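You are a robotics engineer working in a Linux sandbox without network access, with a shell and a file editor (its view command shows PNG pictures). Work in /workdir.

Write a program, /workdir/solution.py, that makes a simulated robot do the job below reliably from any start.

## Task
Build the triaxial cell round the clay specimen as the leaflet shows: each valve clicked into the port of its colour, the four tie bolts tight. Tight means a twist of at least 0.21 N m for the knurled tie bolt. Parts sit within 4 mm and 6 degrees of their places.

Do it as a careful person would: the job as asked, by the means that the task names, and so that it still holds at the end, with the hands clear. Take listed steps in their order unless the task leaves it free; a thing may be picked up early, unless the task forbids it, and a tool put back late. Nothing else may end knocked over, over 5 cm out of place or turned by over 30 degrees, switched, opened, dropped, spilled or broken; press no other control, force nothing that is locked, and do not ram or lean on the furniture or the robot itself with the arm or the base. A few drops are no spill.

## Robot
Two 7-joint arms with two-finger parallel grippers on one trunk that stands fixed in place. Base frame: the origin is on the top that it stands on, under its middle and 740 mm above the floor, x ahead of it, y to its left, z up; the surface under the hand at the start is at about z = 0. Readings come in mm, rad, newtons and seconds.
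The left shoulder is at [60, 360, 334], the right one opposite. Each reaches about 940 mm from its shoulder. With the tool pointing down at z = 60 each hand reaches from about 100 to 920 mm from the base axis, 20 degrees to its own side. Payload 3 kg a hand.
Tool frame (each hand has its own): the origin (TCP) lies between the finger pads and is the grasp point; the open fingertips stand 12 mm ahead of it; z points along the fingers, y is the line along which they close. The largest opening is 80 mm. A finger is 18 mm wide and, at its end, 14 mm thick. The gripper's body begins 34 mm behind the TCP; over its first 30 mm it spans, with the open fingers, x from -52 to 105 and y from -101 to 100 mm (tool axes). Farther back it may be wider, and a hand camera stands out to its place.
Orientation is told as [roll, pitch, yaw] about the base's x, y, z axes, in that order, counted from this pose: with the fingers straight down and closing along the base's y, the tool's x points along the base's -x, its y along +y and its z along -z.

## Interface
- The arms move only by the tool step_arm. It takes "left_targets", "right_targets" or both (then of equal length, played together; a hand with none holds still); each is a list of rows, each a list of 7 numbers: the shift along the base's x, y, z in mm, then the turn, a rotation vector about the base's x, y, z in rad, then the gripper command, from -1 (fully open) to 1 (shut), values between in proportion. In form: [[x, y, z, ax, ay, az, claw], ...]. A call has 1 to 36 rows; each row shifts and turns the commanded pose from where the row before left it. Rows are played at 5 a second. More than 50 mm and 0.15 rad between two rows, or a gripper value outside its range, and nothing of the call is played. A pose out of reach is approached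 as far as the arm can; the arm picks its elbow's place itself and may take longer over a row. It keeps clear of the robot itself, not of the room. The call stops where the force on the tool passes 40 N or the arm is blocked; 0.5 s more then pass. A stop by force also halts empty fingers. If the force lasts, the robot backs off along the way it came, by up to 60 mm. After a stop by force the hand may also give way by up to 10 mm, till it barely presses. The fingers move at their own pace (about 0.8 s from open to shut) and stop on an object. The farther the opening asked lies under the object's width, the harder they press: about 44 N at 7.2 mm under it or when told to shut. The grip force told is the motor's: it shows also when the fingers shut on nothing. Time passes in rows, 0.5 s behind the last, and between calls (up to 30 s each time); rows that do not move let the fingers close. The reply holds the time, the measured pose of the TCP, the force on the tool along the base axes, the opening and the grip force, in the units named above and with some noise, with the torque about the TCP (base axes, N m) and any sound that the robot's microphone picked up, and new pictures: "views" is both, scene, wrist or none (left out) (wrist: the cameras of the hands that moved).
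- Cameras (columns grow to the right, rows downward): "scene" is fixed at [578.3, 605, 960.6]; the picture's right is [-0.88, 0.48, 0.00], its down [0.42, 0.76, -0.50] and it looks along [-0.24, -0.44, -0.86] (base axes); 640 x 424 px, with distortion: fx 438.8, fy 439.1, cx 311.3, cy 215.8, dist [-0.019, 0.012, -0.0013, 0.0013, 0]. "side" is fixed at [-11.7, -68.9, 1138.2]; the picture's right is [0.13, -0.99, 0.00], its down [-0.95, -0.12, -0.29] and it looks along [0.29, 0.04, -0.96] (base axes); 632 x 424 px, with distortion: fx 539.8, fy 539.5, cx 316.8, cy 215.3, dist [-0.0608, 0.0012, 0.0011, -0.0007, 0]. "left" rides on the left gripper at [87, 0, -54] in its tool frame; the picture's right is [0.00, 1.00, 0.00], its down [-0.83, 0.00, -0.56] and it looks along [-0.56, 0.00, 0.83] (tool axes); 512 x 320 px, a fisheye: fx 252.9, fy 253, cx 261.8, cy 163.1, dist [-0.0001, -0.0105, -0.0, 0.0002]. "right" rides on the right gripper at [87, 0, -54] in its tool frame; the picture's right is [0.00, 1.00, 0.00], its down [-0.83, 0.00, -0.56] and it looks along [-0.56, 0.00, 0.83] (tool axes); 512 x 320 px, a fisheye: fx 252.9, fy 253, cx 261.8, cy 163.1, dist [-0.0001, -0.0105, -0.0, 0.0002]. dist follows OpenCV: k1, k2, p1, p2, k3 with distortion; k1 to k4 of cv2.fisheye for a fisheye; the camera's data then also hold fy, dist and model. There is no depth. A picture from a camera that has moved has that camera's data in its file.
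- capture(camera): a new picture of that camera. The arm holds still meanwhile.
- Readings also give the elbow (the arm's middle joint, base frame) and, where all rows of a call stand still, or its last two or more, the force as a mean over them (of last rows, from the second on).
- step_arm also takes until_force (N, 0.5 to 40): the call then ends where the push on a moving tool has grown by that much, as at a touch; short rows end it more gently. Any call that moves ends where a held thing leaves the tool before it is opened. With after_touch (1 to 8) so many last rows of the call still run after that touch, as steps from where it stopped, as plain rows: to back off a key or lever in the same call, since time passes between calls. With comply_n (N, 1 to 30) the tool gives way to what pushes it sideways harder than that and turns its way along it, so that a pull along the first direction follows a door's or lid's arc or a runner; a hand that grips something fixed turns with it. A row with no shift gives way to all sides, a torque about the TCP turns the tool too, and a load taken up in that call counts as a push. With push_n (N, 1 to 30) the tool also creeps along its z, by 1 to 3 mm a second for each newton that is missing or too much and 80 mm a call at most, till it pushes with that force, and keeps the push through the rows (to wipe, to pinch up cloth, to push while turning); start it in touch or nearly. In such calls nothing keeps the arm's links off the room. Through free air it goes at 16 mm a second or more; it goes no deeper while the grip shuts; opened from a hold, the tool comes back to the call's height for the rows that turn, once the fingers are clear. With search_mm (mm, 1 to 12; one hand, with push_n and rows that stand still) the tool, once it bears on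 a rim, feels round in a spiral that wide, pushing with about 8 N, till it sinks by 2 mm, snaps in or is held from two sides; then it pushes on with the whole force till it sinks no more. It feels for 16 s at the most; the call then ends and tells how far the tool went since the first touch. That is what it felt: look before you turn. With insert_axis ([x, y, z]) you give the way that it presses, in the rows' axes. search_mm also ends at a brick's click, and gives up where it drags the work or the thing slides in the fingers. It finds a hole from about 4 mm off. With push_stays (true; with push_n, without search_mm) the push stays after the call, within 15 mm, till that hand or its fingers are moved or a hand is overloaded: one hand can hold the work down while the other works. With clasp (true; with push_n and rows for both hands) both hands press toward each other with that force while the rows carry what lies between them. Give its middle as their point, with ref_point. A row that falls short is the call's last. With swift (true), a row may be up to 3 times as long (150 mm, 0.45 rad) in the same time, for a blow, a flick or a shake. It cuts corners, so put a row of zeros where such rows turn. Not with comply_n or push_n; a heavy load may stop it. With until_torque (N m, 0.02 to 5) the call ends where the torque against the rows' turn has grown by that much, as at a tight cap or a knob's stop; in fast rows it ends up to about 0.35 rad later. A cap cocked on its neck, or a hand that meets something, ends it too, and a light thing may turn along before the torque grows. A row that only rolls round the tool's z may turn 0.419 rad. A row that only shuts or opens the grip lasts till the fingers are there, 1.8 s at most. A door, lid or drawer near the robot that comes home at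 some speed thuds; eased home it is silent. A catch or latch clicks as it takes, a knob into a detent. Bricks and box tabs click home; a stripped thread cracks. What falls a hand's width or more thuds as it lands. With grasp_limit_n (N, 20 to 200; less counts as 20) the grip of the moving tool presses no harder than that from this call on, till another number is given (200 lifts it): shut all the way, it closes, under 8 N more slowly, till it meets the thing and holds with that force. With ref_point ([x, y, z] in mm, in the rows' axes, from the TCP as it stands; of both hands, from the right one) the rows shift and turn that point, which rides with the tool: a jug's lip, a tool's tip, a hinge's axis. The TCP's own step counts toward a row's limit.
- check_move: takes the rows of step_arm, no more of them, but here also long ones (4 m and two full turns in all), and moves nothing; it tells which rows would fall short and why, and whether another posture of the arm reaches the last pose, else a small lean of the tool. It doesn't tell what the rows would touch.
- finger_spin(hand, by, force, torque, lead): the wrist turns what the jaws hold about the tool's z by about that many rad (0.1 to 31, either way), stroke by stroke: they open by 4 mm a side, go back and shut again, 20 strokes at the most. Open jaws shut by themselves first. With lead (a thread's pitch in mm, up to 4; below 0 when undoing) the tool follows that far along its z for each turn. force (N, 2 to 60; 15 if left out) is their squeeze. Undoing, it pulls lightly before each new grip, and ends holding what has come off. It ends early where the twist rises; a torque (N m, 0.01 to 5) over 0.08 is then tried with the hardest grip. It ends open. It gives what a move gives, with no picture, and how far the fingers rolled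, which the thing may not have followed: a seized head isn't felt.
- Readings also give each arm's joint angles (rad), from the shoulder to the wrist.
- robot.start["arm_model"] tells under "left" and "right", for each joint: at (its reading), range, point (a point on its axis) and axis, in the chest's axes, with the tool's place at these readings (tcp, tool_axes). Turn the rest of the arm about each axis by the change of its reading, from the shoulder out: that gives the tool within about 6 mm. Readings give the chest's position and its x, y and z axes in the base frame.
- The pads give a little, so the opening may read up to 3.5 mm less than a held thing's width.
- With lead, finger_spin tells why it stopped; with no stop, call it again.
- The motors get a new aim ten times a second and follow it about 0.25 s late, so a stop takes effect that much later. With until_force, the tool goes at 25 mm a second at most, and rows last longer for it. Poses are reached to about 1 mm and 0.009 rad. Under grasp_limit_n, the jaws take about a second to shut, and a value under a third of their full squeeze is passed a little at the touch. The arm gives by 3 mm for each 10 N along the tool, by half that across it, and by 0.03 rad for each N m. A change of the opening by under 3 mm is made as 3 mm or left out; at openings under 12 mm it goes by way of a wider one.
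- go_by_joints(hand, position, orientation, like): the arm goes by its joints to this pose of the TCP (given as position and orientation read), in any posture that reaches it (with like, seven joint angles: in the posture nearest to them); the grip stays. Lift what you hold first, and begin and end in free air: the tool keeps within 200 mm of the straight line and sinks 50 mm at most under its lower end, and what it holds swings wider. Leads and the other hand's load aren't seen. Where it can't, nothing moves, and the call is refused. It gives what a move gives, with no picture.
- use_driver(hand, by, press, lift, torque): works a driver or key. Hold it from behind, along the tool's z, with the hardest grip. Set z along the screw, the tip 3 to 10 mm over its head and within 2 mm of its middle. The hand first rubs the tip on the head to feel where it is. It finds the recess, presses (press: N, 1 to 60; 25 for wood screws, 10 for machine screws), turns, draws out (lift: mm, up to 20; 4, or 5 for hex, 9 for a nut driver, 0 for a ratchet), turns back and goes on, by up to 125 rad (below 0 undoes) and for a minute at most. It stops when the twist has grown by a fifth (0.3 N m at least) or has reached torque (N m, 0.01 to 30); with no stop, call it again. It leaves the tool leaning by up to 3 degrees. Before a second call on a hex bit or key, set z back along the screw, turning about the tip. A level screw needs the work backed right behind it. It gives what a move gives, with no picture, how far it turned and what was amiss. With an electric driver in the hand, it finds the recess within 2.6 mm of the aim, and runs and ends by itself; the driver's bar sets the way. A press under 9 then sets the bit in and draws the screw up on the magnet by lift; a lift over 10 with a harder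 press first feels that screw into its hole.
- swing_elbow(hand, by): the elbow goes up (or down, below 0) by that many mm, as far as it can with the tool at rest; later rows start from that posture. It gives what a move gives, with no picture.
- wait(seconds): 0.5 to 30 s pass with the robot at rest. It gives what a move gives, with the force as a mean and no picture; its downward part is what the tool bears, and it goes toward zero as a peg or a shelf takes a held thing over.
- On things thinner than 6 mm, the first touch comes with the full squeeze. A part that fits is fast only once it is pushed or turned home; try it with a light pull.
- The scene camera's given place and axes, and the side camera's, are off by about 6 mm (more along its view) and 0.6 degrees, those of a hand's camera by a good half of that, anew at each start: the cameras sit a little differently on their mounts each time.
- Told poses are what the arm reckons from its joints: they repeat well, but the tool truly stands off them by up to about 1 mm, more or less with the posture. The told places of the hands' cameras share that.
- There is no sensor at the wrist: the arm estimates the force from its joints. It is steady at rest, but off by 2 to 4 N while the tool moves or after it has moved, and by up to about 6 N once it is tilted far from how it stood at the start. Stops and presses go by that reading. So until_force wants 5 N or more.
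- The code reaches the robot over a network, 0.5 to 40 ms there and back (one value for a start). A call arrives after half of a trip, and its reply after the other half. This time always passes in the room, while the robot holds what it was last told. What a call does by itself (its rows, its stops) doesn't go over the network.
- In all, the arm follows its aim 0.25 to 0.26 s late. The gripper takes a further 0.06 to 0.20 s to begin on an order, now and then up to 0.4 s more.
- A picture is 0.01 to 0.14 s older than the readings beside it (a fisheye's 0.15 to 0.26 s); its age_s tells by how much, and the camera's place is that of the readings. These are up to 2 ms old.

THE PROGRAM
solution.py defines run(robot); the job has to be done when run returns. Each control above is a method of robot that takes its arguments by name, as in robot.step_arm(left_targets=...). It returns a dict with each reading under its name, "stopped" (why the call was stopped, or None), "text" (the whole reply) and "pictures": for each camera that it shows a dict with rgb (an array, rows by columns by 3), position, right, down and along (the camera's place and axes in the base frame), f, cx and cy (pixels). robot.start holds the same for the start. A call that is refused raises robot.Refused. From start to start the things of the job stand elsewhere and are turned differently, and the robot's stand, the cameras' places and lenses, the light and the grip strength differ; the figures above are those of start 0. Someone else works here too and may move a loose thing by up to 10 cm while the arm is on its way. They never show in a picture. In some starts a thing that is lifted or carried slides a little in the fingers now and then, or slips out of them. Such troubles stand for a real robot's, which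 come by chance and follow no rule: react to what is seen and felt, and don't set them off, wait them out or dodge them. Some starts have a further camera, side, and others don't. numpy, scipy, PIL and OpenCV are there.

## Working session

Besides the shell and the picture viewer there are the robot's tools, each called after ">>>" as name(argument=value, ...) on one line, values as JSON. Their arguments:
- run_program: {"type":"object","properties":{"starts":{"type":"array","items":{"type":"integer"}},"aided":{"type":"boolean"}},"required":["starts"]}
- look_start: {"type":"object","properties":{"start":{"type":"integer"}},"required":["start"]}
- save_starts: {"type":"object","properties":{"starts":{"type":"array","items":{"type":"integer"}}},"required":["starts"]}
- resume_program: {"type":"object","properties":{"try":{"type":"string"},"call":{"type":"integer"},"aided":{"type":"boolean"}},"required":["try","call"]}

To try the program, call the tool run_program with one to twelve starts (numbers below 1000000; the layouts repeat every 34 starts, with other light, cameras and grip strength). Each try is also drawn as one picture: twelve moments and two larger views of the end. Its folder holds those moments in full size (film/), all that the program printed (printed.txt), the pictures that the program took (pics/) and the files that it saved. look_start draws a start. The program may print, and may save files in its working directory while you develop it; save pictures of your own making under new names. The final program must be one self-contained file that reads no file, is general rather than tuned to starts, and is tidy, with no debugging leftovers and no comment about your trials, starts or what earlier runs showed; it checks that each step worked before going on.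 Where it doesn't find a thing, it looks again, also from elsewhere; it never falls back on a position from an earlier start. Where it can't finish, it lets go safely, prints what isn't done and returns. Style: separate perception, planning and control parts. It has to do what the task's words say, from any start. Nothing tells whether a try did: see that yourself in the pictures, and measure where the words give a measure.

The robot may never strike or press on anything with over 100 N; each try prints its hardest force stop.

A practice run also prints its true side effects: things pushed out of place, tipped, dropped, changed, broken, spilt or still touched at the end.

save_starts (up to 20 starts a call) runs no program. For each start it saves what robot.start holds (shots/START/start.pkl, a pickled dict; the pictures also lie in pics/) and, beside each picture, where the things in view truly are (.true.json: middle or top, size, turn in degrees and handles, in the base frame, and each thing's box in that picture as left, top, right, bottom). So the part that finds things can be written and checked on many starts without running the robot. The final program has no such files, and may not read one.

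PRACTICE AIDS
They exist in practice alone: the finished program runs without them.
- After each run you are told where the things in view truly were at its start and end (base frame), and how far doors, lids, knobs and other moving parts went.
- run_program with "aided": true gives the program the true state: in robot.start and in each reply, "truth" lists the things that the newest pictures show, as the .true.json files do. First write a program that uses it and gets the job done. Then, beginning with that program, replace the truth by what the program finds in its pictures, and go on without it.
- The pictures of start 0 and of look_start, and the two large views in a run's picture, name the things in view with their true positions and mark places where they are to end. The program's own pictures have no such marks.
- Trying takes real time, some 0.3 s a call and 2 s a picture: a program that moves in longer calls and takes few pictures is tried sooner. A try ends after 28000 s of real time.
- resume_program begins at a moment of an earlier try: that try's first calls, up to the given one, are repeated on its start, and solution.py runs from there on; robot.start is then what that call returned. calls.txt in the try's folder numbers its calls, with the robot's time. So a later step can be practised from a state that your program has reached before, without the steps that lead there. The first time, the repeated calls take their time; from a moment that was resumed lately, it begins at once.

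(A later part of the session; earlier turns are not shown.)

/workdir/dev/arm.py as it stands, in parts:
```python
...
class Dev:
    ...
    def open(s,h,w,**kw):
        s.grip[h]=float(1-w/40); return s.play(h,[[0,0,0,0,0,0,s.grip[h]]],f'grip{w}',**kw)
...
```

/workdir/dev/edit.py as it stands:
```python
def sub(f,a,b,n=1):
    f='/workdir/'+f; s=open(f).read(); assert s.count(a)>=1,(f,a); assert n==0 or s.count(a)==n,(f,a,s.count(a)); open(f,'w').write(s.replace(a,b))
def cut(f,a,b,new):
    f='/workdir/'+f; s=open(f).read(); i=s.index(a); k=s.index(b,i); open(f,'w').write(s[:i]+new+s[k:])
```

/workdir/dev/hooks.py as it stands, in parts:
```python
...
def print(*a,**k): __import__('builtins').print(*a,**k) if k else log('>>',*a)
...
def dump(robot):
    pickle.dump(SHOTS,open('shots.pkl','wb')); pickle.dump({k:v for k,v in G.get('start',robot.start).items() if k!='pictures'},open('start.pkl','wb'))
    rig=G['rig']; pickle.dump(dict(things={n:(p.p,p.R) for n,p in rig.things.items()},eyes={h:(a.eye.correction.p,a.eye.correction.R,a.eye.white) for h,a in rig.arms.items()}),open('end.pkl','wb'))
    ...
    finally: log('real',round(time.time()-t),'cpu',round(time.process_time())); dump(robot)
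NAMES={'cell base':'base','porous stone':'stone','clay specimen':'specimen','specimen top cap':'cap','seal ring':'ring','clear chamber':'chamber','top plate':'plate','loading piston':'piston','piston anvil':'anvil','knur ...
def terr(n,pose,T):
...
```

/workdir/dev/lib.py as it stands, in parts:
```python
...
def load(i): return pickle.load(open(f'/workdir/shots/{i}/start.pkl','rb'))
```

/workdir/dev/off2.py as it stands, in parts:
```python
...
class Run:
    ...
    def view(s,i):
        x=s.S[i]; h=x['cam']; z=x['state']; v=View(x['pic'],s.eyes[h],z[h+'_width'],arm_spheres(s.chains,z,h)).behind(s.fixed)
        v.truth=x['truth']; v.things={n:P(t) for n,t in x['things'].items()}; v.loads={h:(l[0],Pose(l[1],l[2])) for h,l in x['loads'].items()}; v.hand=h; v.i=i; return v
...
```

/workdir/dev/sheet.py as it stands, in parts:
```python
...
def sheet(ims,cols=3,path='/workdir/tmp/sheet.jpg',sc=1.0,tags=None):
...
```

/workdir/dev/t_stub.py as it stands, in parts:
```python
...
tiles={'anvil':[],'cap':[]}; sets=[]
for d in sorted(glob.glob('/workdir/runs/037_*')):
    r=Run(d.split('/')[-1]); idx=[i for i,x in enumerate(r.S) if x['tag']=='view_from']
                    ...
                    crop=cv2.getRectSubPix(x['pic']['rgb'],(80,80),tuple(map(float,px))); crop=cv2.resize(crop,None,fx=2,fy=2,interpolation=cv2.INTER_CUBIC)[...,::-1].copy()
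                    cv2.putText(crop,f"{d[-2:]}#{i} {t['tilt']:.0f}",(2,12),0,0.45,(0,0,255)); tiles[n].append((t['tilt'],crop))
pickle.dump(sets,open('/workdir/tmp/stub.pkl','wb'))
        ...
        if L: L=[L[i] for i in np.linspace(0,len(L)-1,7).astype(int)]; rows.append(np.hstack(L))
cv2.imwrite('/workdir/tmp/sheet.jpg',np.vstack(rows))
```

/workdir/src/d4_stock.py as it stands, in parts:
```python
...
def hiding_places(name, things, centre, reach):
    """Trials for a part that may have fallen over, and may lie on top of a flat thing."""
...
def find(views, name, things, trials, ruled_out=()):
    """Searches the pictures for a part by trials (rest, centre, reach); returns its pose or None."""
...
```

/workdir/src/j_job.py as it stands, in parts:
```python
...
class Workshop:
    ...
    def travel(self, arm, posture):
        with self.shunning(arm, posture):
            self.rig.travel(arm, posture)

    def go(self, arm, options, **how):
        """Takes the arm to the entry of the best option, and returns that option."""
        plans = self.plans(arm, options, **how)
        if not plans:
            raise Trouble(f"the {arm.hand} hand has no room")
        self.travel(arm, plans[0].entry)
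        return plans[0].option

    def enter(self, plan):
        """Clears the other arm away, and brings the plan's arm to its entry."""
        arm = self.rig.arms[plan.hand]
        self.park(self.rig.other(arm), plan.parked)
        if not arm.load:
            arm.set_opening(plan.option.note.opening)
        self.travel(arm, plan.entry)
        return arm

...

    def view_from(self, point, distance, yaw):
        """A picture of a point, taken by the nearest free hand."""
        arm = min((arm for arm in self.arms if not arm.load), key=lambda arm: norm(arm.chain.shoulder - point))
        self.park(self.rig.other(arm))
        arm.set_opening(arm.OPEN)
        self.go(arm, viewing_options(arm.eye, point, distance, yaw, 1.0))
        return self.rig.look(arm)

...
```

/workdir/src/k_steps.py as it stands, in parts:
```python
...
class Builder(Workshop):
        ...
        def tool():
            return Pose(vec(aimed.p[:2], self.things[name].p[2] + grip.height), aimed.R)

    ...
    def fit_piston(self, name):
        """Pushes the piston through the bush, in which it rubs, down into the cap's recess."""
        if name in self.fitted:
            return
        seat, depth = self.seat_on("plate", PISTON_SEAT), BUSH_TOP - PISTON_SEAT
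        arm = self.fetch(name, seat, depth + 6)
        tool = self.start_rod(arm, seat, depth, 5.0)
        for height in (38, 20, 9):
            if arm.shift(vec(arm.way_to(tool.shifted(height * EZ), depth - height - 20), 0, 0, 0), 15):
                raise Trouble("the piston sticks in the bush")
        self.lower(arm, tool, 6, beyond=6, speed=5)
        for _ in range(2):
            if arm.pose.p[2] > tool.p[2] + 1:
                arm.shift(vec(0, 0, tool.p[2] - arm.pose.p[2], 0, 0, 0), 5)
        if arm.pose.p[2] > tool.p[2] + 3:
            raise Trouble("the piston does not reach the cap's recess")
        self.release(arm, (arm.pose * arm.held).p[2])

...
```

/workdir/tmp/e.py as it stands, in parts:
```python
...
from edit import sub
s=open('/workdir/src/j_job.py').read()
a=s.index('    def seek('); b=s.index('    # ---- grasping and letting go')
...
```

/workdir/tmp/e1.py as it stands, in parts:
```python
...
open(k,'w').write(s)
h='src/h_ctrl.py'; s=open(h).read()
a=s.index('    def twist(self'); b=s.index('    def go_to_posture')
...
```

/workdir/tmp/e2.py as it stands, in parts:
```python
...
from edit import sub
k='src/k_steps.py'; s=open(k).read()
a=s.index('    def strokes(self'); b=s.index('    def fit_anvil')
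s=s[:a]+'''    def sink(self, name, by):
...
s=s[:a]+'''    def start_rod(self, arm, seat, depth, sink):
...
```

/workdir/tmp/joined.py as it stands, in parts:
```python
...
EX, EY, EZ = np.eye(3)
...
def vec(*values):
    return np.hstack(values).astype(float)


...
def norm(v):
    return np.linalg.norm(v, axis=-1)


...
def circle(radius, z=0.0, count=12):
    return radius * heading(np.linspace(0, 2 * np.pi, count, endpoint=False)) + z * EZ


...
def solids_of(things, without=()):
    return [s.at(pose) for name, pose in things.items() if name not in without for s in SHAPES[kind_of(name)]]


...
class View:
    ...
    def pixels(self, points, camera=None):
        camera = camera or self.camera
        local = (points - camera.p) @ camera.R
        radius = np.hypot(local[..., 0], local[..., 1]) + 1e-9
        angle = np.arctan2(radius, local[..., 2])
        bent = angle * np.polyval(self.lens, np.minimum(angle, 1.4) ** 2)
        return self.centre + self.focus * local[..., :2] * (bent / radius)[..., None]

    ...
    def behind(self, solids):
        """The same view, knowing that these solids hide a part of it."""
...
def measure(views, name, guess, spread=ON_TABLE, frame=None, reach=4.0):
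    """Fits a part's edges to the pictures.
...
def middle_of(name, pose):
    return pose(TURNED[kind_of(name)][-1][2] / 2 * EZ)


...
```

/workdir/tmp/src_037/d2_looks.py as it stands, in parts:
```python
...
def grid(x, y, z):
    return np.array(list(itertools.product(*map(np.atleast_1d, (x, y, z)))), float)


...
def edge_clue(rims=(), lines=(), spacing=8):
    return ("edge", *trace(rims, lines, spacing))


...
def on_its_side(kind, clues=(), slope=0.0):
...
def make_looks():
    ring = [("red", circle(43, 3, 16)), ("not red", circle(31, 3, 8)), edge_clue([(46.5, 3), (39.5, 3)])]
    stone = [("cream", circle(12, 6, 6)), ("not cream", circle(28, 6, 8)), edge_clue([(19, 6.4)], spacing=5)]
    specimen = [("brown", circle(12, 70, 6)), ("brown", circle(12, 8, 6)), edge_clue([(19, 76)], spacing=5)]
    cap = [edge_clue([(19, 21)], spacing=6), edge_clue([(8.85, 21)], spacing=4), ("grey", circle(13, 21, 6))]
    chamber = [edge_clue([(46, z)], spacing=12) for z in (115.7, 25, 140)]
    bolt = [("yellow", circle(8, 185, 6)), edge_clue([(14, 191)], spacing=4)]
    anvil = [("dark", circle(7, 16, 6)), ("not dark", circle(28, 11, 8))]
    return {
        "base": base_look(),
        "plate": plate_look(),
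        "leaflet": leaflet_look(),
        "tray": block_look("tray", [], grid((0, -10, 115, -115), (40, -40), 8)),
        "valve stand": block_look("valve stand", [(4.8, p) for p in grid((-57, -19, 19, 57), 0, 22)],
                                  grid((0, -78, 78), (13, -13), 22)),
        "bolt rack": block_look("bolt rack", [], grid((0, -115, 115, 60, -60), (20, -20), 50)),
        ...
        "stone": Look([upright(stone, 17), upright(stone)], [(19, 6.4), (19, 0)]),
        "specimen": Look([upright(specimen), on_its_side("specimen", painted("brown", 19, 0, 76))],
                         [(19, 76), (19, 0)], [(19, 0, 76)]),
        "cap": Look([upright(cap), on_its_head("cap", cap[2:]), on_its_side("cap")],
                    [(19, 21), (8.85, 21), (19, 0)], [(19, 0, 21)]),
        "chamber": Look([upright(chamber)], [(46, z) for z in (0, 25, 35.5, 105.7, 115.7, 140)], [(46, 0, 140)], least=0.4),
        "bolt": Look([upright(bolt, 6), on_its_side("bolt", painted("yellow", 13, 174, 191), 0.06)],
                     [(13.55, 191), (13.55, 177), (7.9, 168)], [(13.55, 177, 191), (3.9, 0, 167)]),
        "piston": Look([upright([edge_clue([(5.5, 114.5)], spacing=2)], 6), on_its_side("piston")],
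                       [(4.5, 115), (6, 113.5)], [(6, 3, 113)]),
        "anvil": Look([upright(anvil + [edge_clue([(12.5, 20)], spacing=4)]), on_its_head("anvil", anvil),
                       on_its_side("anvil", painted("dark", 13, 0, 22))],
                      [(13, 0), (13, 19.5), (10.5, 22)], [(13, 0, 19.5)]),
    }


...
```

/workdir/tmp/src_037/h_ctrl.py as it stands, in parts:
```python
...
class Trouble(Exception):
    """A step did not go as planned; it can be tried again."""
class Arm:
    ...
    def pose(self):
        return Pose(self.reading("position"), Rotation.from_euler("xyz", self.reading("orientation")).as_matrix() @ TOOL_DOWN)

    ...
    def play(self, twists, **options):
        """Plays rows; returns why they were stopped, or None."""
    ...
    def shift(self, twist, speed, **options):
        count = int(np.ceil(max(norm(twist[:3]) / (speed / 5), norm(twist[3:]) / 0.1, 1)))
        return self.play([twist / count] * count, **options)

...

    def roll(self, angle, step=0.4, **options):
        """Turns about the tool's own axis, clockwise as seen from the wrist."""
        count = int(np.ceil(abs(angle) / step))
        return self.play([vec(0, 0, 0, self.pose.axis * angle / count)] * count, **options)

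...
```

```bash
cd /workdir; python3 - <<'E'
import sys,re; sys.path.insert(0,'dev')
from edit import *
J='src/j_job.py'; K='src/k_steps.py'; H='src/h_ctrl.py'
sub(H,'''    def roll(self, angle''','''    def stir(self, radius, down):
        """Goes down by that much, and twice round a small circle there."""
        path = np.vstack([np.zeros(3), circle(radius, -down), circle(radius, -down), -down * EZ])
        self.play([vec(step, 0, 0, 0) for step in np.diff(path, axis=0)])

    def roll(self, angle''')
sub(K,'''                arm.shift(vec(0, 0, tool.p[2] - arm.pose.p[2], 0, 0, 0), 5)''','''                arm.stir(2.0, arm.pose.p[2] - tool.p[2])''')
cut(J,'    def go(self','    def enter','''    def go(self, arm, options, tries=3):
        """Takes the arm to the best of the options that it gets to."""
        plans = self.plans(arm, options)
        if not plans:
            raise Trouble(f"the {arm.hand} hand has no room")
        try:
            self.travel(arm, plans[0].entry)
        except Trouble:
            if tries == 1:
                raise
            self.go(arm, options, tries - 1)

''')
E
grep -n "self.go(" src/*.py; cd dev; cat > t_pis.py <<'E'
from off2 import *
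import glob
tiles=[]; sets=[]
for d in sorted(glob.glob('/workdir/runs/037_*')):
    r=Run(d.split('/')[-1])
    for i,x in enumerate(r.S):
        t=[t for t in x['truth'] or [] if t['name']=='loading piston' and 60<t['tilt']<120 and t['centre'][2]<70]
        if t and x['tag']=='view_from':
            t=t[0]; v=r.view(i); c=vec(t['centre']); px=v.pixels(c[None])[0]
            if 'piston' not in v.loads and norm(px-(256,160))<150:
                sets.append((d.split('/')[-1],i,t['centre'],t['yaw'],t['tilt'],'piston' in x['things']))
                crop=cv2.getRectSubPix(x['pic']['rgb'],(200,200),tuple(map(float,px)))[...,::-1].copy(); cv2.putText(crop,f"{d[-2:]}#{i}",(2,12),0,0.45,(0,0,255)); tiles.append(crop)
pickle.dump(sets,open('/workdir/tmp/pis.pkl','wb')); print(len(sets),sorted({(s[0],tuple(s[2]),s[3],s[4]) for s in sets}))
L=[tiles[i] for i in np.linspace(0,len(tiles)-1,12).astype(int)]
cv2.imwrite('/workdir/tmp/sheet.jpg',np.vstack([np.hstack(L[:6]),np.hstack(L[6:])]))
E
python3 t_pis.py
```

```text
src/j_job.py:64:            self.go(arm, options, tries - 1)
src/j_job.py:117:                    self.go(arm, viewing_options(arm.eye, vec(x, side * y, 0), 430, side * yaw, 0.3 + abs(yaw)))
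src/j_job.py:192:        self.go(arm, viewing_options(arm.eye, point, distance, yaw, 1.0))
15 [('037_start21', (284.0, -225.0, 6.0), 8.0, 90), ('037_start21', (401.0, -124.0, 6.0), 75.0, 90), ('037_start27', (204.0, -144.0, 6.0), 63.0, 90)]
```

View /workdir/tmp/sheet.jpg

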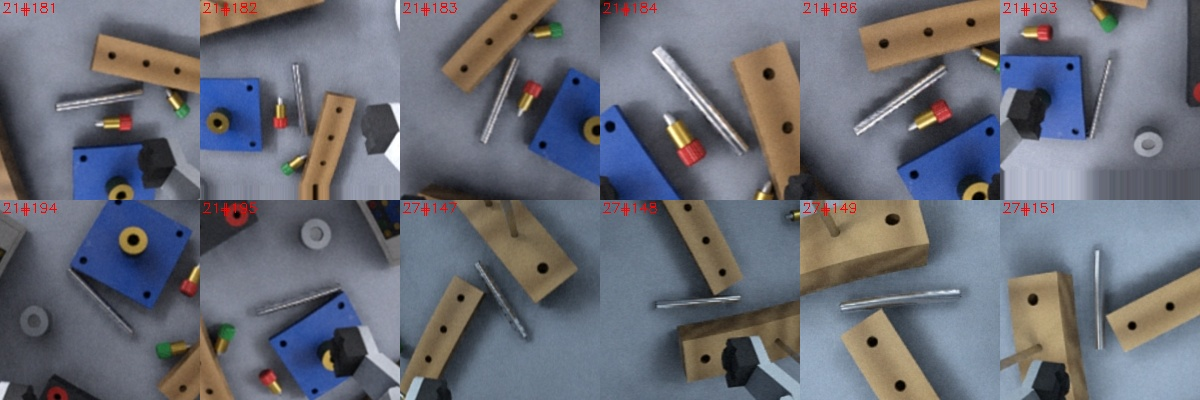

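```bash
cd /workdir; python3 - <<'E'
import sys,re; sys.path.insert(0,'dev')
from edit import *
sub('src/d2_looks.py','''    anvil = [("dark"''','''    streaks = [edge_clue(lines=[(vec(0, y, 0), vec(0, y, 115)) for y in ys], spacing=s) for ys, s in (((0,), 12), ((-3, 3), 5))]
    piston = [*streaks, ("not edgy", grid(0, (-3, 0, 3), (-7, -11, 122, 126))), ("not wood", grid(0, (-4, 4), (10, 57, 105)))]
    anvil = [("dark"''')
sub('src/d2_looks.py','on_its_side("piston")]','on_its_side("piston", piston)]')
E
cd dev; cat > t_pis2.py <<'E'
from off2 import *
import time
S=pickle.load(open('/workdir/tmp/pis.pkl','rb')); groups={}
for d,i,c,yaw,tilt,known in S: groups.setdefault((d,tuple(c),known),[]).append(i)
n='piston'
for (d,c,known),I in groups.items():
    r=Run(d); I=I[:3]; V=[r.view(i) for i in I]; T={k:p for k,p in V[0].things.items() if k!=n}; V=[v.behind(solids_of(T)) for v in V]; t=time.time()
    pose=find(V,n,T,hiding_places(n,T,vec(c)+[20,-25,0],77 if known else 190))
    print(d,I,known,pose and (pose.axis,(middle_of(n,pose)-c).round(1),measure(V,n,pose).quality.round(2)),round(time.time()-t))
E
python3 t_pis2.py | sed 's/np.float64//g'
```

```text
037_start21 [181, 182, 183] False (array([ 0.15, -0.99,  0.  ]), array([1.7, 1.7, 0. ]), (0.7)) 13
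037_start21 [184, 185, 186] True (array([-0.15,  0.99,  0.  ]), array([-9.1,  1.4,  0. ]), (0.65)) 13
037_start21 [193, 194, 195] False (array([ 0., -1.,  0.]), array([142.8,  22.3,   0. ]), (0.93)) 14
037_start27 [146, 147, 148] False (array([ 0.25, -0.97,  0.  ]), array([166.5, 113.9,  18. ]), (0.67)) 10
037_start27 [149, 150, 151] True (array([-0.9 ,  0.43,  0.  ]), array([1. , 1.4, 0. ]), (0.67)) 8
```

```bash
cd /workdir; ls; wc -l src/*.py; cat build.sh; cat tmp/x.py; cat dev/hooks.py
```

```text
__pycache__
build.sh
dev
pics
runs
shots
solution.py
src
start0
tmp
    18 src/a_head.py
   145 src/b_geom.py
    57 src/c_parts.py
   171 src/d1_view.py
   167 src/d2_looks.py
   191 src/d3_find.py
    78 src/d4_stock.py
   169 src/e_kin.py
   283 src/f_plan.py
   350 src/g_moves.py
   216 src/h_ctrl.py
   419 src/j_job.py
   426 src/k_steps.py
  2690 total
#!/bin/bash
# usage: build.sh [extra files...]  (no arguments: the final file)
cd /workdir; cat src/*.py "$@" > solution.py; python3 -m py_compile solution.py && wc -l solution.py
traced(Workshop,'calibrate',lambda s,f,arm:f"{arm.hand} q{f.quality:.2f} {f.pose.p} {np.degrees(f.pose.yaw):.2f} {arm.eye.correction.p} {np.degrees(rotvec_of(arm.eye.correction.R))}")
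traced(Workshop,'reach_for',lambda s,r,n,f,a: f"{n} {f.__name__} {r[1].hand} cost {r[1].cost:.1f} own {r[1].option.cost:.1f} park {r[1].parked[0]} able {[a.hand for a in s.able]}")
traced(Workshop,'laying_plan',lambda s,p,a: f"{p.hand} cost {p.cost:.1f} at {p.option.way[0].p}")
for n in('fit_valve','set_aside','stack','hand_over','insert_bolt','run_down','draw_tight','fit_piston','fit_anvil','seek','recover','shove'): traced(Builder,n)
traced(Builder,'draw_tight',lambda s,r,*a,**k:f'angle {r:.2f} z {s.things[a[0]].p[2]:.1f} '+str([(t['centre'],t['yaw']) for t in s.rig.reply.get('truth') or [] if t['name'].startswith('knur')]))
traced(Builder,'lower',lambda s,r,arm,tool,*a,**k:f'short {r:.1f} end off {(arm.pose(arm.held.p)-tool(arm.held.p)).round(1)} end {arm.pose(arm.held.p).round(1)}')
traced(Builder,'dab',lambda s,r,*a,**k:f'in at {r}')
traced(Arm,'is_held_down',lambda s,r:r)
traced(Arm,'wind',lambda a,r,*x:f'{r[0]:.2f} {r[1]} '+str([(t['centre'][2],t['yaw']) for t in a.rig.reply.get('truth') or [] if t['name'].startswith('knur')]))
traced(Builder,'press',lambda s,r,arm,tool,*a:f'{r} {state(arm)} short {arm.pose.p[2]-tool.p[2]:.1f}')
traced(Builder,'inspect',lambda s,r,n,view,*a:f'{n} ok')
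traced(Builder,'gauge',lambda s,r,arm,*a:f'{r:.1f} held {arm.held.p}')
# ---- development hooks (not part of the final file) ----
import pickle,time,re,traceback,sys
np.set_printoptions(precision=2,suppress=True,linewidth=170)
LOG=open('log.txt','w'); SHOTS=[]; G={}
def log(*a):
    print(f"[{G['rig'].reply.get('clock',0):6.1f}]" if 'rig' in G else '',*a,file=LOG,flush=True)
def print(*a,**k): __import__('builtins').print(*a,**k) if k else log('>>',*a)
_look=Rig.look
def _look2(s,arm):
    cap=s.robot.capture; box={}
    class P:
        def __getattr__(_,k): return getattr(real,k)
        def capture(_,**k): box['r']=cap(**k); return box['r']
    real=s.robot; s.robot=P()
    try: v=_look(s,arm)
    finally: s.robot=real
    r=box['r']; v.truth=r.get('truth'); v.index=len(SHOTS)
    SHOTS.append(dict(cam=arm.hand,tag=sys._getframe(1).f_code.co_name,pic=r['pictures'][arm.hand],truth=r.get('truth'),state={k:x for k,x in s.reply.items() if k not in('pictures','text','arm_model','truth')},
       things={n:(p.p,p.R) for n,p in s.things.items()},loads={h:(a.load,a.held.p,a.held.R) for h,a in s.arms.items() if a.load},corr=(arm.eye.correction.p,arm.eye.correction.R),white=arm.eye.white,calibrated=arm.eye.calibrated))
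    return v
Rig.look=_look2
_rinit=Rig.__init__
def _rinit2(s,robot): _rinit(s,robot); G['rig']=s
Rig.__init__=_rinit2
def dump(robot):
    pickle.dump(SHOTS,open('shots.pkl','wb')); pickle.dump({k:v for k,v in G.get('start',robot.start).items() if k!='pictures'},open('start.pkl','wb'))
    rig=G['rig']; pickle.dump(dict(things={n:(p.p,p.R) for n,p in rig.things.items()},eyes={h:(a.eye.correction.p,a.eye.correction.R,a.eye.white) for h,a in rig.arms.items()}),open('end.pkl','wb'))
_run=run
def run(robot):
    t=time.time()
    try: _run(robot)
    except (Exception,Budget): log(traceback.format_exc())
    try:
        T={}
        for cam in('scene','side','left','right'):
            try: r=robot.capture(camera=cam)
            except Exception: continue
            for x in r.get('truth') or []: T[x['name'],tuple(x['centre'])]=x
        pickle.dump(list(T.values()),open('truth_end.pkl','wb'))
    finally: log('real',round(time.time()-t),'cpu',round(time.process_time())); dump(robot)
NAMES={'cell base':'base','porous stone':'stone','clay specimen':'specimen','specimen top cap':'cap','seal ring':'ring','clear chamber':'chamber','top plate':'plate','loading piston':'piston','piston anvil':'anvil','knurled tie bolt':'bolt',**{f'{c} valve':f'valve {c}' for c in COLOURS}}
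def terr(n,pose,T):
    if not T: return ''
    k=n if n in NAMES.values() else kind_of(n)
    mid=vec(0,-24,22) if n=='base' else vec(0,0,23) if n=='plate' else vec(0,0,TURNED[kind_of(n)][-1][2]/2) if kind_of(n) in TURNED else vec(0,0,0)
    c=[(pose(mid)-t['centre'],t) for t in T if NAMES.get(t['name'])==k]
    if not c: return 'no truth'
    e,t=min(c,key=lambda x:norm(x[0]))
    return f"err {e.round(1)} tilt {np.degrees(angle_between(pose.axis,EZ)):.1f}/{t['tilt']}"+(f" yaw {np.degrees(wrap(pose.yaw-np.radians(t['yaw']),np.pi/2)):.1f}" if n in('base','plate') else '')
def extra(l):
    s=' | '.join(x for x in l['text'].split('\n') if x.strip() and not x.startswith(('head pan','left_','right_','chest','clock','left joints','right joints')))
    return re.sub(r'stops so far: [^|]*','',s).replace('stopped in row','@').replace("the force on the tool changed by as much as was asked; the commanded pose now lies on the row's line, as far along as the tool got",'touch')[:300]
def state(a):
    l=a.rig.reply; h=a.hand
    return f"{h[0].upper()} p={l[h+'_position']} F={l[h+'_wrist_force']} Tz={l[h+'_ft_torque'][2]} w={l[h+'_width']} g={l[h+'_gripper_force']}"
_call=Arm.call
def _call2(s,control,**k):
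    try: r=_call(s,control,**k)
    except Trouble as t: log('   refused',t); raise
    e=extra(r).strip(' |')
    if e or any(x in k for x in('until_force','until_torque','push_n','grasp_limit_n')): log('   ',control,{a:b for a,b in k.items() if not a.endswith('targets') and a not in('like','position','orientation','hand')},state(s),e)
    return r
Arm.call=_call2
def traced(cls,name,after=None):
    f=getattr(cls,name)
    def g(s,*a,**k):
        if not after: log('==',name,*[x for x in a if isinstance(x,(str,int,float))])
        r=f(s,*a,**k)
        if after: log('  ',name,after(s,r,*a,**k))
        return r
    g.title=name; setattr(cls,name,g)
_measure=measure
def measure(views,name,guess,*a,**k):
    r=_measure(views,name,guess,*a,**k); who=sys._getframe(1).f_code.co_name
    if who not in('find','calibrate','measure_held','measure_around'): log('   measure',who,name,f'#{views[0].index} q{r.quality:.2f} n{r.seen} moved',(r.pose.p-guess.p).round(1),terr(name,r.pose,views[0].truth))
    return r
_ma=measure_around
def measure_around(views,name,guess):
    r=_ma(views,name,guess)
    if len(views)<12: log('   around',name,f'#{views[0].index} q{r.quality:.2f} n{r.seen} moved',(r.pose.p-guess.p).round(1),terr(name,r.pose,views[0].truth))
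    return r
_mh=measure_held
def measure_held(view,name,held):
    r=_mh(view,name,held); log('   held',name,f'#{view.index} q{r.quality:.2f} n{r.seen} moved',held.twist_to(r.pose)*vec(1,1,1,57,57,57),terr(name,view.tool*r.pose,view.truth),'before',terr(name,view.tool*held,view.truth)); return r
_find=find
def find(views,name,*a,**k):
    r=_find(views,name,*a,**k)
    if len(views)<12 or r is None: log('   find',name,r and r.p,r and terr(name,r,views[0].truth))
    return r
traced(Workshop,'calibrate',lambda s,f,arm:f"{arm.hand} q{f.quality:.2f} {f.pose.p} {np.degrees(f.pose.yaw):.2f} {arm.eye.correction.p} {np.degrees(rotvec_of(arm.eye.correction.R))}")
# snapshots for resuming
SNAPS=[]
def freeze(x):
    if isinstance(x,Pose): return ('Pose',x.p,x.R)
    if isinstance(x,Arm): return x.hand
    if isinstance(x,(Grip,WayOut)): return (type(x).__name__,*map(freeze,x))
    if isinstance(x,dict): return {k:freeze(v) for k,v in x.items()}
    if isinstance(x,list): return [freeze(v) for v in x]
    return x
def thaw(x):
    if isinstance(x,tuple) and x and isinstance(x[0],str): return globals()[x[0]](*map(thaw,x[1:]))
    if isinstance(x,dict): return {k:thaw(v) for k,v in x.items()}
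    if isinstance(x,list): return [thaw(v) for v in x]
    return x
def snapshot(j,title):
    SNAPS.append(freeze(dict(clock=j.rig.reply.get('clock',0),title=title,things=j.things,job={k:v for k,v in vars(j).items() if k not in('rig','things','arms')},
      arms={a.hand:dict(arm={k:v for k,v in vars(a).items() if k not in('rig','robot','chain','eye','hand')},eye=dict(vars(a.eye),mounts=a.eye.mounts[-3:])) for a in j.arms})))
    pickle.dump(SNAPS,open('snaps.pkl','wb'))
def restore(j,s):
    s=thaw(s); j.things.update(s['things']); vars(j).update(s['job']); j.able=j.arms
    for a in j.arms: vars(a).update(s['arms'][a.hand]['arm']); vars(a.eye).update(s['arms'][a.hand]['eye'])
_persist=Builder.persist
def _persist2(j,step,*a,**k):
    snapshot(j,' '.join([getattr(step,'title',step.__name__),*map(str,a)]))
    try: return _persist(j,step,*a,**k)
    except Trouble: raise
    except Exception: log(traceback.format_exc()); raise
Builder.persist=_persist2
class Resumed:
    def __init__(s,robot,d):
        s._r=robot; s.start={**pickle.load(open(d+'/start.pkl','rb')),**robot.start,'pictures':{}}
    def __getattr__(s,k): return getattr(s._r,k)
def resume(pattern,clock,first,prepare=None):
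    global _run
    import glob
    d=sorted(glob.glob('/workdir/runs/'+pattern))[-1]
    def go(robot):
        j=Builder(Resumed(robot,d)); G['start']=j.rig.robot.start
        if prepare: prepare(j,d)
        else: restore(j,[s for s in pickle.load(open(d+'/snaps.pkl','rb')) if abs(s['clock']-clock)<0.06][-1])
        if callable(first): return first(j)
        steps=j.steps(); steps=steps[[t for t,_ in steps].index(first):]
        for t,s in steps: s()
        log('all done'); j.stand_back()
    _run=go
class Budget(BaseException): pass
LIMIT=dict(clock=2900,real=5400); T0=time.time()
_call3=Arm.call
def _call4(s,control,**k):
    if s.rig.reply.get('clock',0)>LIMIT['clock'] or time.time()-T0>LIMIT['real']: raise Budget('out of budget')
    return _call3(s,control,**k)
Arm.call=_call4
```

```bash
cd /workdir; cat src/j_job.py
```

```text
# ============================================================================
# The job
# ============================================================================

WayOut = namedtuple("WayOut", "point direction")
Errand = namedtuple("Errand", [*Plan._fields, "parked"])


class Workshop:
    """The robot's moves, looks and grasps, of which the steps of the job are made."""

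    def __init__(self, robot):
        self.rig = Rig(robot)
        self.things, self.arms = self.rig.things, list(self.rig.arms.values())
        self.able = self.arms
        self.fitted = []
        self.lost = {}

    # ---- getting about ----

    def plans(self, arm, options, without=(), opening=None, load=True, other_q=None):
        """The options that the arm can follow, best first."""
        room = self.rig.room(arm, without, other_q)
        steps = 1 if all(o.way[0] is o.way[-1] for o in options) else 4
        return best_ways(room, arm.hand, options, arm.carried(opening, load), arm.q, steps)

    def best_plan(self, arms, options, without, opening=None):
        """The best plan that any of the arms can follow, with the other arm parked; or None.

        The jaws are as wide as each option's note says, unless an opening is given.
        """
        plans = []
        for arm, width in itertools.product(arms, sorted({opening or option.note.opening for option in options})):
            group = [option for option in options if opening or option.note.opening == width]
            other = self.rig.other(arm)
            parked = parking_posture(other.chain, other.q, group[0].way[0].p)
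            plans += [(plan, parked) for plan in self.plans(arm, group, without, width, False, parked)[:1]]
        return min((Errand(*plan, parked) for plan, parked in plans), key=lambda plan: plan.cost, default=None)

    @contextmanager
    def shunning(self, arm, posture):
        """A posture in which the arm fails is shunned from then on."""
        try:
            yield
        except Trouble:
            if arm.holds or not arm.load:
                arm.shunned.append(posture)
            raise

    def travel(self, arm, posture):
        with self.shunning(arm, posture):
            self.rig.travel(arm, posture)

    def go(self, arm, options, tries=3):
        """Takes the arm to the best of the options that it gets to."""
        plans = self.plans(arm, options)
        if not plans:
            raise Trouble(f"the {arm.hand} hand has no room")
        try:
            self.travel(arm, plans[0].entry)
        except Trouble:
            if tries == 1:
                raise
            self.go(arm, options, tries - 1)

    def enter(self, plan):
        """Clears the other arm away, and brings the plan's arm to its entry."""
        arm = self.rig.arms[plan.hand]
        self.park(self.rig.other(arm), plan.parked)
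        if not arm.load:
            arm.set_opening(plan.option.note.opening)
        self.travel(arm, plan.entry)
        return arm

    def park(self, arm, posture=PARKING[0]):
        if arm.distance_from(posture) > 20:
            self.rig.travel(arm, posture)

    def approach(self, arm, tool, direction=EZ, short=0.0, guarded=0.0):
        """Lines up with a pose and goes straight in, to that much short of it; the guarded end goes by feel."""
        start = tool.shifted(direction * dot(arm.pose.p - tool.p, direction))
        if norm(arm.pose.twist_to(start) * vec(1, 1, 1, 100, 100, 100)) > 2:
            arm.glide(start, 60)
        arm.way_out = WayOut(start.p, direction)
        if dot(arm.pose.p - tool.p, direction) > short + guarded + 3:
            arm.glide(tool.shifted((short + guarded) * direction), 70)
        if guarded:
            arm.settle(tool.shifted((short + guarded) * direction))
            arm.glide(tool.shifted(short * direction), 25, until_force=9)
        arm.settle(tool.shifted(short * direction))

    def lower(self, arm, tool, force=6.0, beyond=0.0, speed=8.0, along=0.0):
        """Lowers the load gently to a tool pose, or a little beyond; returns by how much it stayed short."""
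        arm.feel(arm.way_to(tool, along) - beyond * EZ, force, speed)
        self.check_grip(arm)
        return arm.pose.p[2] - tool.p[2]

    def leave(self, arm):
        """Takes the hand back out the way it came in."""
        if arm.way_out:
            point, direction = arm.way_out
            arm.glide(arm.pose.shifted(direction * dot(point - arm.pose.p, direction)), 80)
            arm.way_out = None

    # ---- looking ----

    def survey(self, yaw=0.0):
        """Pictures of the whole table, taken from above everything on it."""
        views = []
        self.things["unseen"] = Pose()
        try:
            for arm in self.arms:
                self.park(self.rig.other(arm))
                arm.set_opening(arm.OPEN)
                side, own = arm.chain.side, []
                for x, y in SURVEY_POINTS[::side]:
                    self.go(arm, viewing_options(arm.eye, vec(x, side * y, 0), 430, side * yaw, 0.3 + abs(yaw)))
                    own.append(self.rig.look(arm))
                arm.eye.white = np.median([view.table_colour() for view in own], axis=0)
                views += own
        finally:
            del self.things["unseen"]
        return views

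    def calibrate(self, arm):
        """Turns the hand round above the base, at two heights, to learn how its camera sits."""
        self.park(self.rig.other(arm))
        base, views = self.things["base"], []
        for height, yaws in ((260, (-3, -1, 1, 3)), (130, (3.4, 1.2, -1.2, -3.4))):
            for yaw in yaws:
                for plan in self.plans(arm, hovering_options(base([0, -24, 0]), height, yaw * np.pi / 4))[:1]:
                    self.travel(arm, plan.entry)
                    views.append(self.of(self.rig.look(arm), "base"))
        fit = calibrate(views, base)
        if fit is None or fit.quality < 0.7:
            raise Trouble(f"the {arm.hand} camera's pictures of the base do not agree")
        self.things["base"] = fit.pose
        return fit

    def get_bearings(self):
        """Finds all things on the table, and learns how the two cameras sit."""
        views = self.survey()
        stock = take_stock(views)
        if len(stock) <= len(STOCK):
            views += self.survey(np.pi / 2)
            stock = take_stock(views)
        if not {"base", "leaflet", "bolt rack"} <= set(stock):
            raise Trouble("the base, the leaflet or the bolt rack is not seen")
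        self.things.update(stock)
        for arm in self.arms[::-1]:
            self.calibrate(arm)
        self.things.update(take_stock(views), base=self.things["base"])

    def of(self, view, name):
        """The view as far as nothing else hides that part in it."""
        loads = {arm.load: arm.pose * arm.held for arm in self.arms if arm.load}
        return view.behind(solids_of({**self.things, **loads}, [name]))

    @property
    def landmark(self):
        """The part by which the cell is found: the base, until the plate hides it."""
        return "plate" if "plate" in self.fitted else "base"

    def note(self, name, pose):
        """Notes where a part is; the rest of the cell goes along with its landmark."""
        if name == self.landmark == "plate":
            pose = Pose.flat(pose.p, self.things[name].yaw + wrap(pose.yaw - self.things[name].yaw, np.pi / 2))
        if name == self.landmark:
            moved = pose * self.things[name].inverse()
            self.things.update({part: moved * self.things[part] for part in ["base"] + self.fitted if part in self.things})
        self.things[name] = pose
        self.lost.pop(name, None)

    def locate(self, view, name):
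        """Finds a resting part in a close view, at its known place or not far from it."""
        view, known = self.of(view, name), self.things[name]
        fit = measure_around([view], name, known)
        pose = fit.pose
        if fit.quality < look_of(name).least - 0.05:
            pose = find([view], name, self.things, [(resting_as(name, known), known.p, 130)])
        if pose is None:
            self.lost[name] = known
            raise Trouble(f"the {name} is not where it was")
        self.note(name, pose)
        return self.things[name]

    def view_from(self, point, distance, yaw):
        """A picture of a point, taken by the nearest free hand."""
        arm = min((arm for arm in self.arms if not arm.load), key=lambda arm: norm(arm.chain.shoulder - point))
        self.park(self.rig.other(arm))
        arm.set_opening(arm.OPEN)
        self.go(arm, viewing_options(arm.eye, point, distance, yaw, 1.0))
        return self.rig.look(arm)

    def lookouts(self, name):
        """Yields pictures in which to search for a part, with the trials for that: near by first, then all over."""
        last = self.lost.get(name)
        as_it_was = [(resting_as(name, last), last.p, 130)] if last else []

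        def trials(centre, reach):
            return as_it_was + (hiding_places(name, self.things, centre, reach) if name != self.landmark else [])

        if last:
            yield [self.view_from(last.p - 50 * heading(yaw), 310, yaw) for yaw in (0, 2.1, -2.1)], trials(last.p, 190)
        for yaw in (0.0, np.pi / 2) if not any(arm.load for arm in self.arms) else ():
            yield self.survey(yaw), trials(TABLE_MIDDLE, TABLE_REACH)

    def examine(self, name, pose):
        """Looks closely at a part that may have tumbled; returns how it truly lies, or None if it is not there."""
        if kind_of(name) not in (*LOW_GRIPS, *STUBBY):
            return pose
        middle, size = middle_of(name, pose), TURNED[kind_of(name)][-1][2]
        self.things[name] = pose
        try:
            views = [self.of(self.view_from(middle, 165 + size / 3, yaw), name) for yaw in (1.0, 3.1, -1.0)]
        finally:
            del self.things[name]
        pose = find(views, name, self.things, hiding_places(name, self.things, middle, 20 + size / 2))
        return right_way_up(views, name, pose) if pose and name in STUBBY and abs(pose.axis[2]) > 0.8 else pose

    def seek(self, name):
        """Searches for a part that has gone astray."""
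        if name != self.landmark:
            self.things.pop(name, None)
        ruled_out = []
        for views, trials in self.lookouts(name):
            views = [self.of(view, name) for view in views]
            for _ in range(3):
                guess = find(views, name, self.things, trials, ruled_out)
                if guess is None:
                    break
                pose = self.examine(name, guess)
                if pose:
                    return self.note(name, pose)
                ruled_out.append(guess.p)
        raise Trouble(f"the {name} is not to be found")

    # ---- grasping and letting go ----

    def check_grip(self, arm):
        if not arm.holds:
            raise Trouble(f"the {arm.load} has left the hand")

    def check_load(self, arm, view):
        """Makes sure that the hand still holds its load, and sees how it lies there now."""
        self.check_grip(arm)
        fit = measure_held(view, arm.load, arm.held)
        if fit.quality > 0.3:
            arm.held = fit.pose

    def grasp(self, arm, name, pose, grip):
        tool = arm.pose
        arm.set_opening(0, grip.force)
        width = arm.opening
        if abs(width - grip.width) > 3 if grip.width else width < 5:
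            arm.set_opening(grip.opening)
            raise Trouble(f"the jaws shut to {width:.0f} mm on the {name}")
        arm.load, arm.grip, arm.held = name, grip._replace(width=width), closed_on(tool, pose, grip)

    def let_go(self, arm):
        """Opens the jaws; returns where that leaves the load."""
        pose = arm.pose * arm.held
        arm.set_opening(arm.grip.release)
        arm.load = None
        return pose

    def reach_for(self, name, options_for, arms):
        """Brings a hand above a part by the best of options_for(name, pose), and takes a close look.

        Returns the arm, and the plan with its way corrected by that look.
        """
        for _ in range(4):
            planned = self.things[name]
            plan = self.best_plan(arms, options_for(name, planned), [name])
            if plan is None:
                raise Trouble(f"no hand has room at the {name}")
            arm, spot = self.enter(plan), plan.option.note.height * EZ
            pose = self.locate(self.rig.look(arm), name)
            twist = vec(pose(spot) - planned(spot), rotvec_of(turn_onto(planned.axis, pose.axis)))
            if norm(twist[:3]) < 4 and norm(twist[3:]) < 0.15:
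                return arm, plan._replace(option=plan.option._replace(way=[tool.nudged(twist) for tool in plan.option.way]))
        raise Trouble(f"the {name} does not keep its place")

    def pick(self, name, options_for, arms):
        arm, plan = self.reach_for(name, options_for, arms)
        with self.shunning(arm, plan.inner):
            self.approach(arm, plan.option.way[0], guarded=26)
            self.grasp(arm, name, self.things[name], plan.option.note)
        del self.things[name]
        self.leave(arm)
        self.check_grip(arm)

    def shoves(self, name, pose):
        return shoves(self.rig.room(self.arms[0], [name]), name, pose)

    def shove(self, name):
        """Pushes a part along the table with one finger."""
        arm, plan = self.reach_for(name, self.shoves, self.arms)
        _, end, start, _ = plan.option.way
        with self.shunning(arm, plan.inner):
            self.approach(arm, start, guarded=26)
            self.things[name] = self.lost[name] = self.things[name].shifted(0.8 * (end.p - start.p))
            arm.glide(end, 25, until_force=12)
        self.leave(arm)
        self.seek(name)

    def pickers(self, name, pose):
        """The arms that are to pick a part up, so that it ends in a hand that is able to fit it."""
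        if pose.axis[2] > 0.8:
            return self.able
        return self.arms if kind_of(name) in STUBBY else [self.rig.other(arm) for arm in self.able]

    def cost_of(self, name, pose, options_for=grasps, arms=None):
        plan = self.best_plan(arms or self.pickers(name, pose), options_for(name, pose), [name])
        return plan.cost if plan else np.inf

    def get_at(self, name):
        """Picks a part up as it is wanted; in a tight corner it makes do with any grasp, or else with a shove."""
        if name not in self.things:
            self.seek(name)
        pose = self.things[name]
        direct, pinched, shoved = self.cost_of(name, pose), np.inf, np.inf
        if direct > 7:
            pinched = self.cost_of(name, pose, pinches, self.arms) + 2
            shoved = self.cost_of(name, pose, self.shoves, self.arms) + 6
        if direct <= min(pinched, shoved):
            self.pick(name, grasps, self.pickers(name, pose))
        elif pinched <= shoved:
            self.pick(name, pinches, self.arms)
        else:
            self.shove(name)

    def laying_plan(self, arm):
        """A plan for putting the load down on an open stretch of table, where it is easy to grasp again."""
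        name, room = arm.load, self.rig.room(arm, other_q=PARKING[0])
        best, least = None, np.inf
        for spot in open_spots(room, arm.pose.p):
            plan = self.best_plan([arm], laying_options(room, spot, name, arm.held), [], arm.grip.release)
            cost = plan.cost + min(self.cost_of(name, settled(name, plan.option.way[0] * arm.held)), 50) if plan else np.inf
            if cost < least:
                best, least = plan, cost
            if least < 8:
                break
        if best is None:
            raise Trouble(f"there is no room to put the {name} down")
        return best

    def set_aside(self, arm):
        name, plan = arm.load, self.laying_plan(arm)
        self.enter(plan)
        self.approach(arm, plan.option.way[0], short=20)
        self.lower(arm, plan.option.way[0], speed=15)
        pose = self.let_go(arm)
        self.things[name] = settled(name, pose)
        self.leave(arm)
        if angle_between(pose.axis, self.things[name].axis) > 0.25:
            self.lost[name] = self.things[name]
            self.seek(name)

    def hand_over(self, giver):
        """Passes a part that is held low to the other hand, which takes its top."""
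        taker, name = self.rig.other(giver), giver.load
        grip = GRIPS[kind_of(name)]
        self.check_load(giver, self.rig.look(giver))
        for _ in range(3):
            held = giver.held
            grip = grip._replace(height=max(grip.height, giver.grip.height + 24, held.inverse().p[2] + 24))
            for offer in self.plans(giver, offering_options(held, grip.height, giver.chain.side)):
                tool = offer.option.way[0]
                takes = self.plans(taker, taking_options(tool, tool * held, grip), [name], grip.opening, other_q=offer.inner)
                if takes:
                    break
            else:
                self.set_aside(giver)
                raise Trouble(f"the hands have no room to pass the {name}")
            self.travel(giver, offer.inner)
            self.check_load(giver, self.rig.look(giver))
            if angle_between(held.axis, giver.held.axis) < 0.12:
                break
        taker.set_opening(grip.opening)
        self.travel(taker, takes[0].entry)
        view = self.rig.look(taker)
        self.check_grip(giver)
        pose = measure([view], name, giver.pose * giver.held, vec(1.5, 1.5, 1.5, 0.01, 0.01, 0.01), reach=6).pose
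        take = min((o.way[0] for o in taking_options(giver.pose, pose, grip)), key=lambda t: norm(taker.pose.twist_to(t)[3:]))
        self.approach(taker, take, -take.axis, guarded=18)
        self.grasp(taker, name, pose, grip)
        self.let_go(giver)
        giver.way_out = WayOut(backed_off(giver.pose).p, -giver.pose.axis)
        self.leave(giver)
        self.leave(taker)

    def take(self, name):
        """Gets a part, by its top, into a hand that is able to fit it; returns that arm."""
        for _ in range(12):
            arm = next((arm for arm in self.arms if arm.load == name), None)
            if arm is None:
                self.get_at(name)
            elif arm.grip.use == "fit" and arm in self.able and arm.held.axis[2] < -0.7:
                return arm
            elif arm.grip.use == "pass" and self.rig.other(arm) in self.able:
                self.hand_over(arm)
            else:
                self.set_aside(arm)
        raise Trouble(f"the {name} does not come into a hand as it should")

    def recover(self):
        """Brings the hands back into free air after a trouble, and looks for what has gone astray."""
        for arm in sorted(self.arms, key=lambda arm: arm.way_out is None):
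            arm.rest()
            if arm.load and not arm.holds:
                self.lost[arm.load], arm.load = settled(arm.load, arm.pose * arm.held), None
            if not arm.load and arm.asked_opening == 0:
                arm.set_opening(arm.grip.release)
            self.leave(arm)
        for name in list(self.lost):
            self.seek(name)
```

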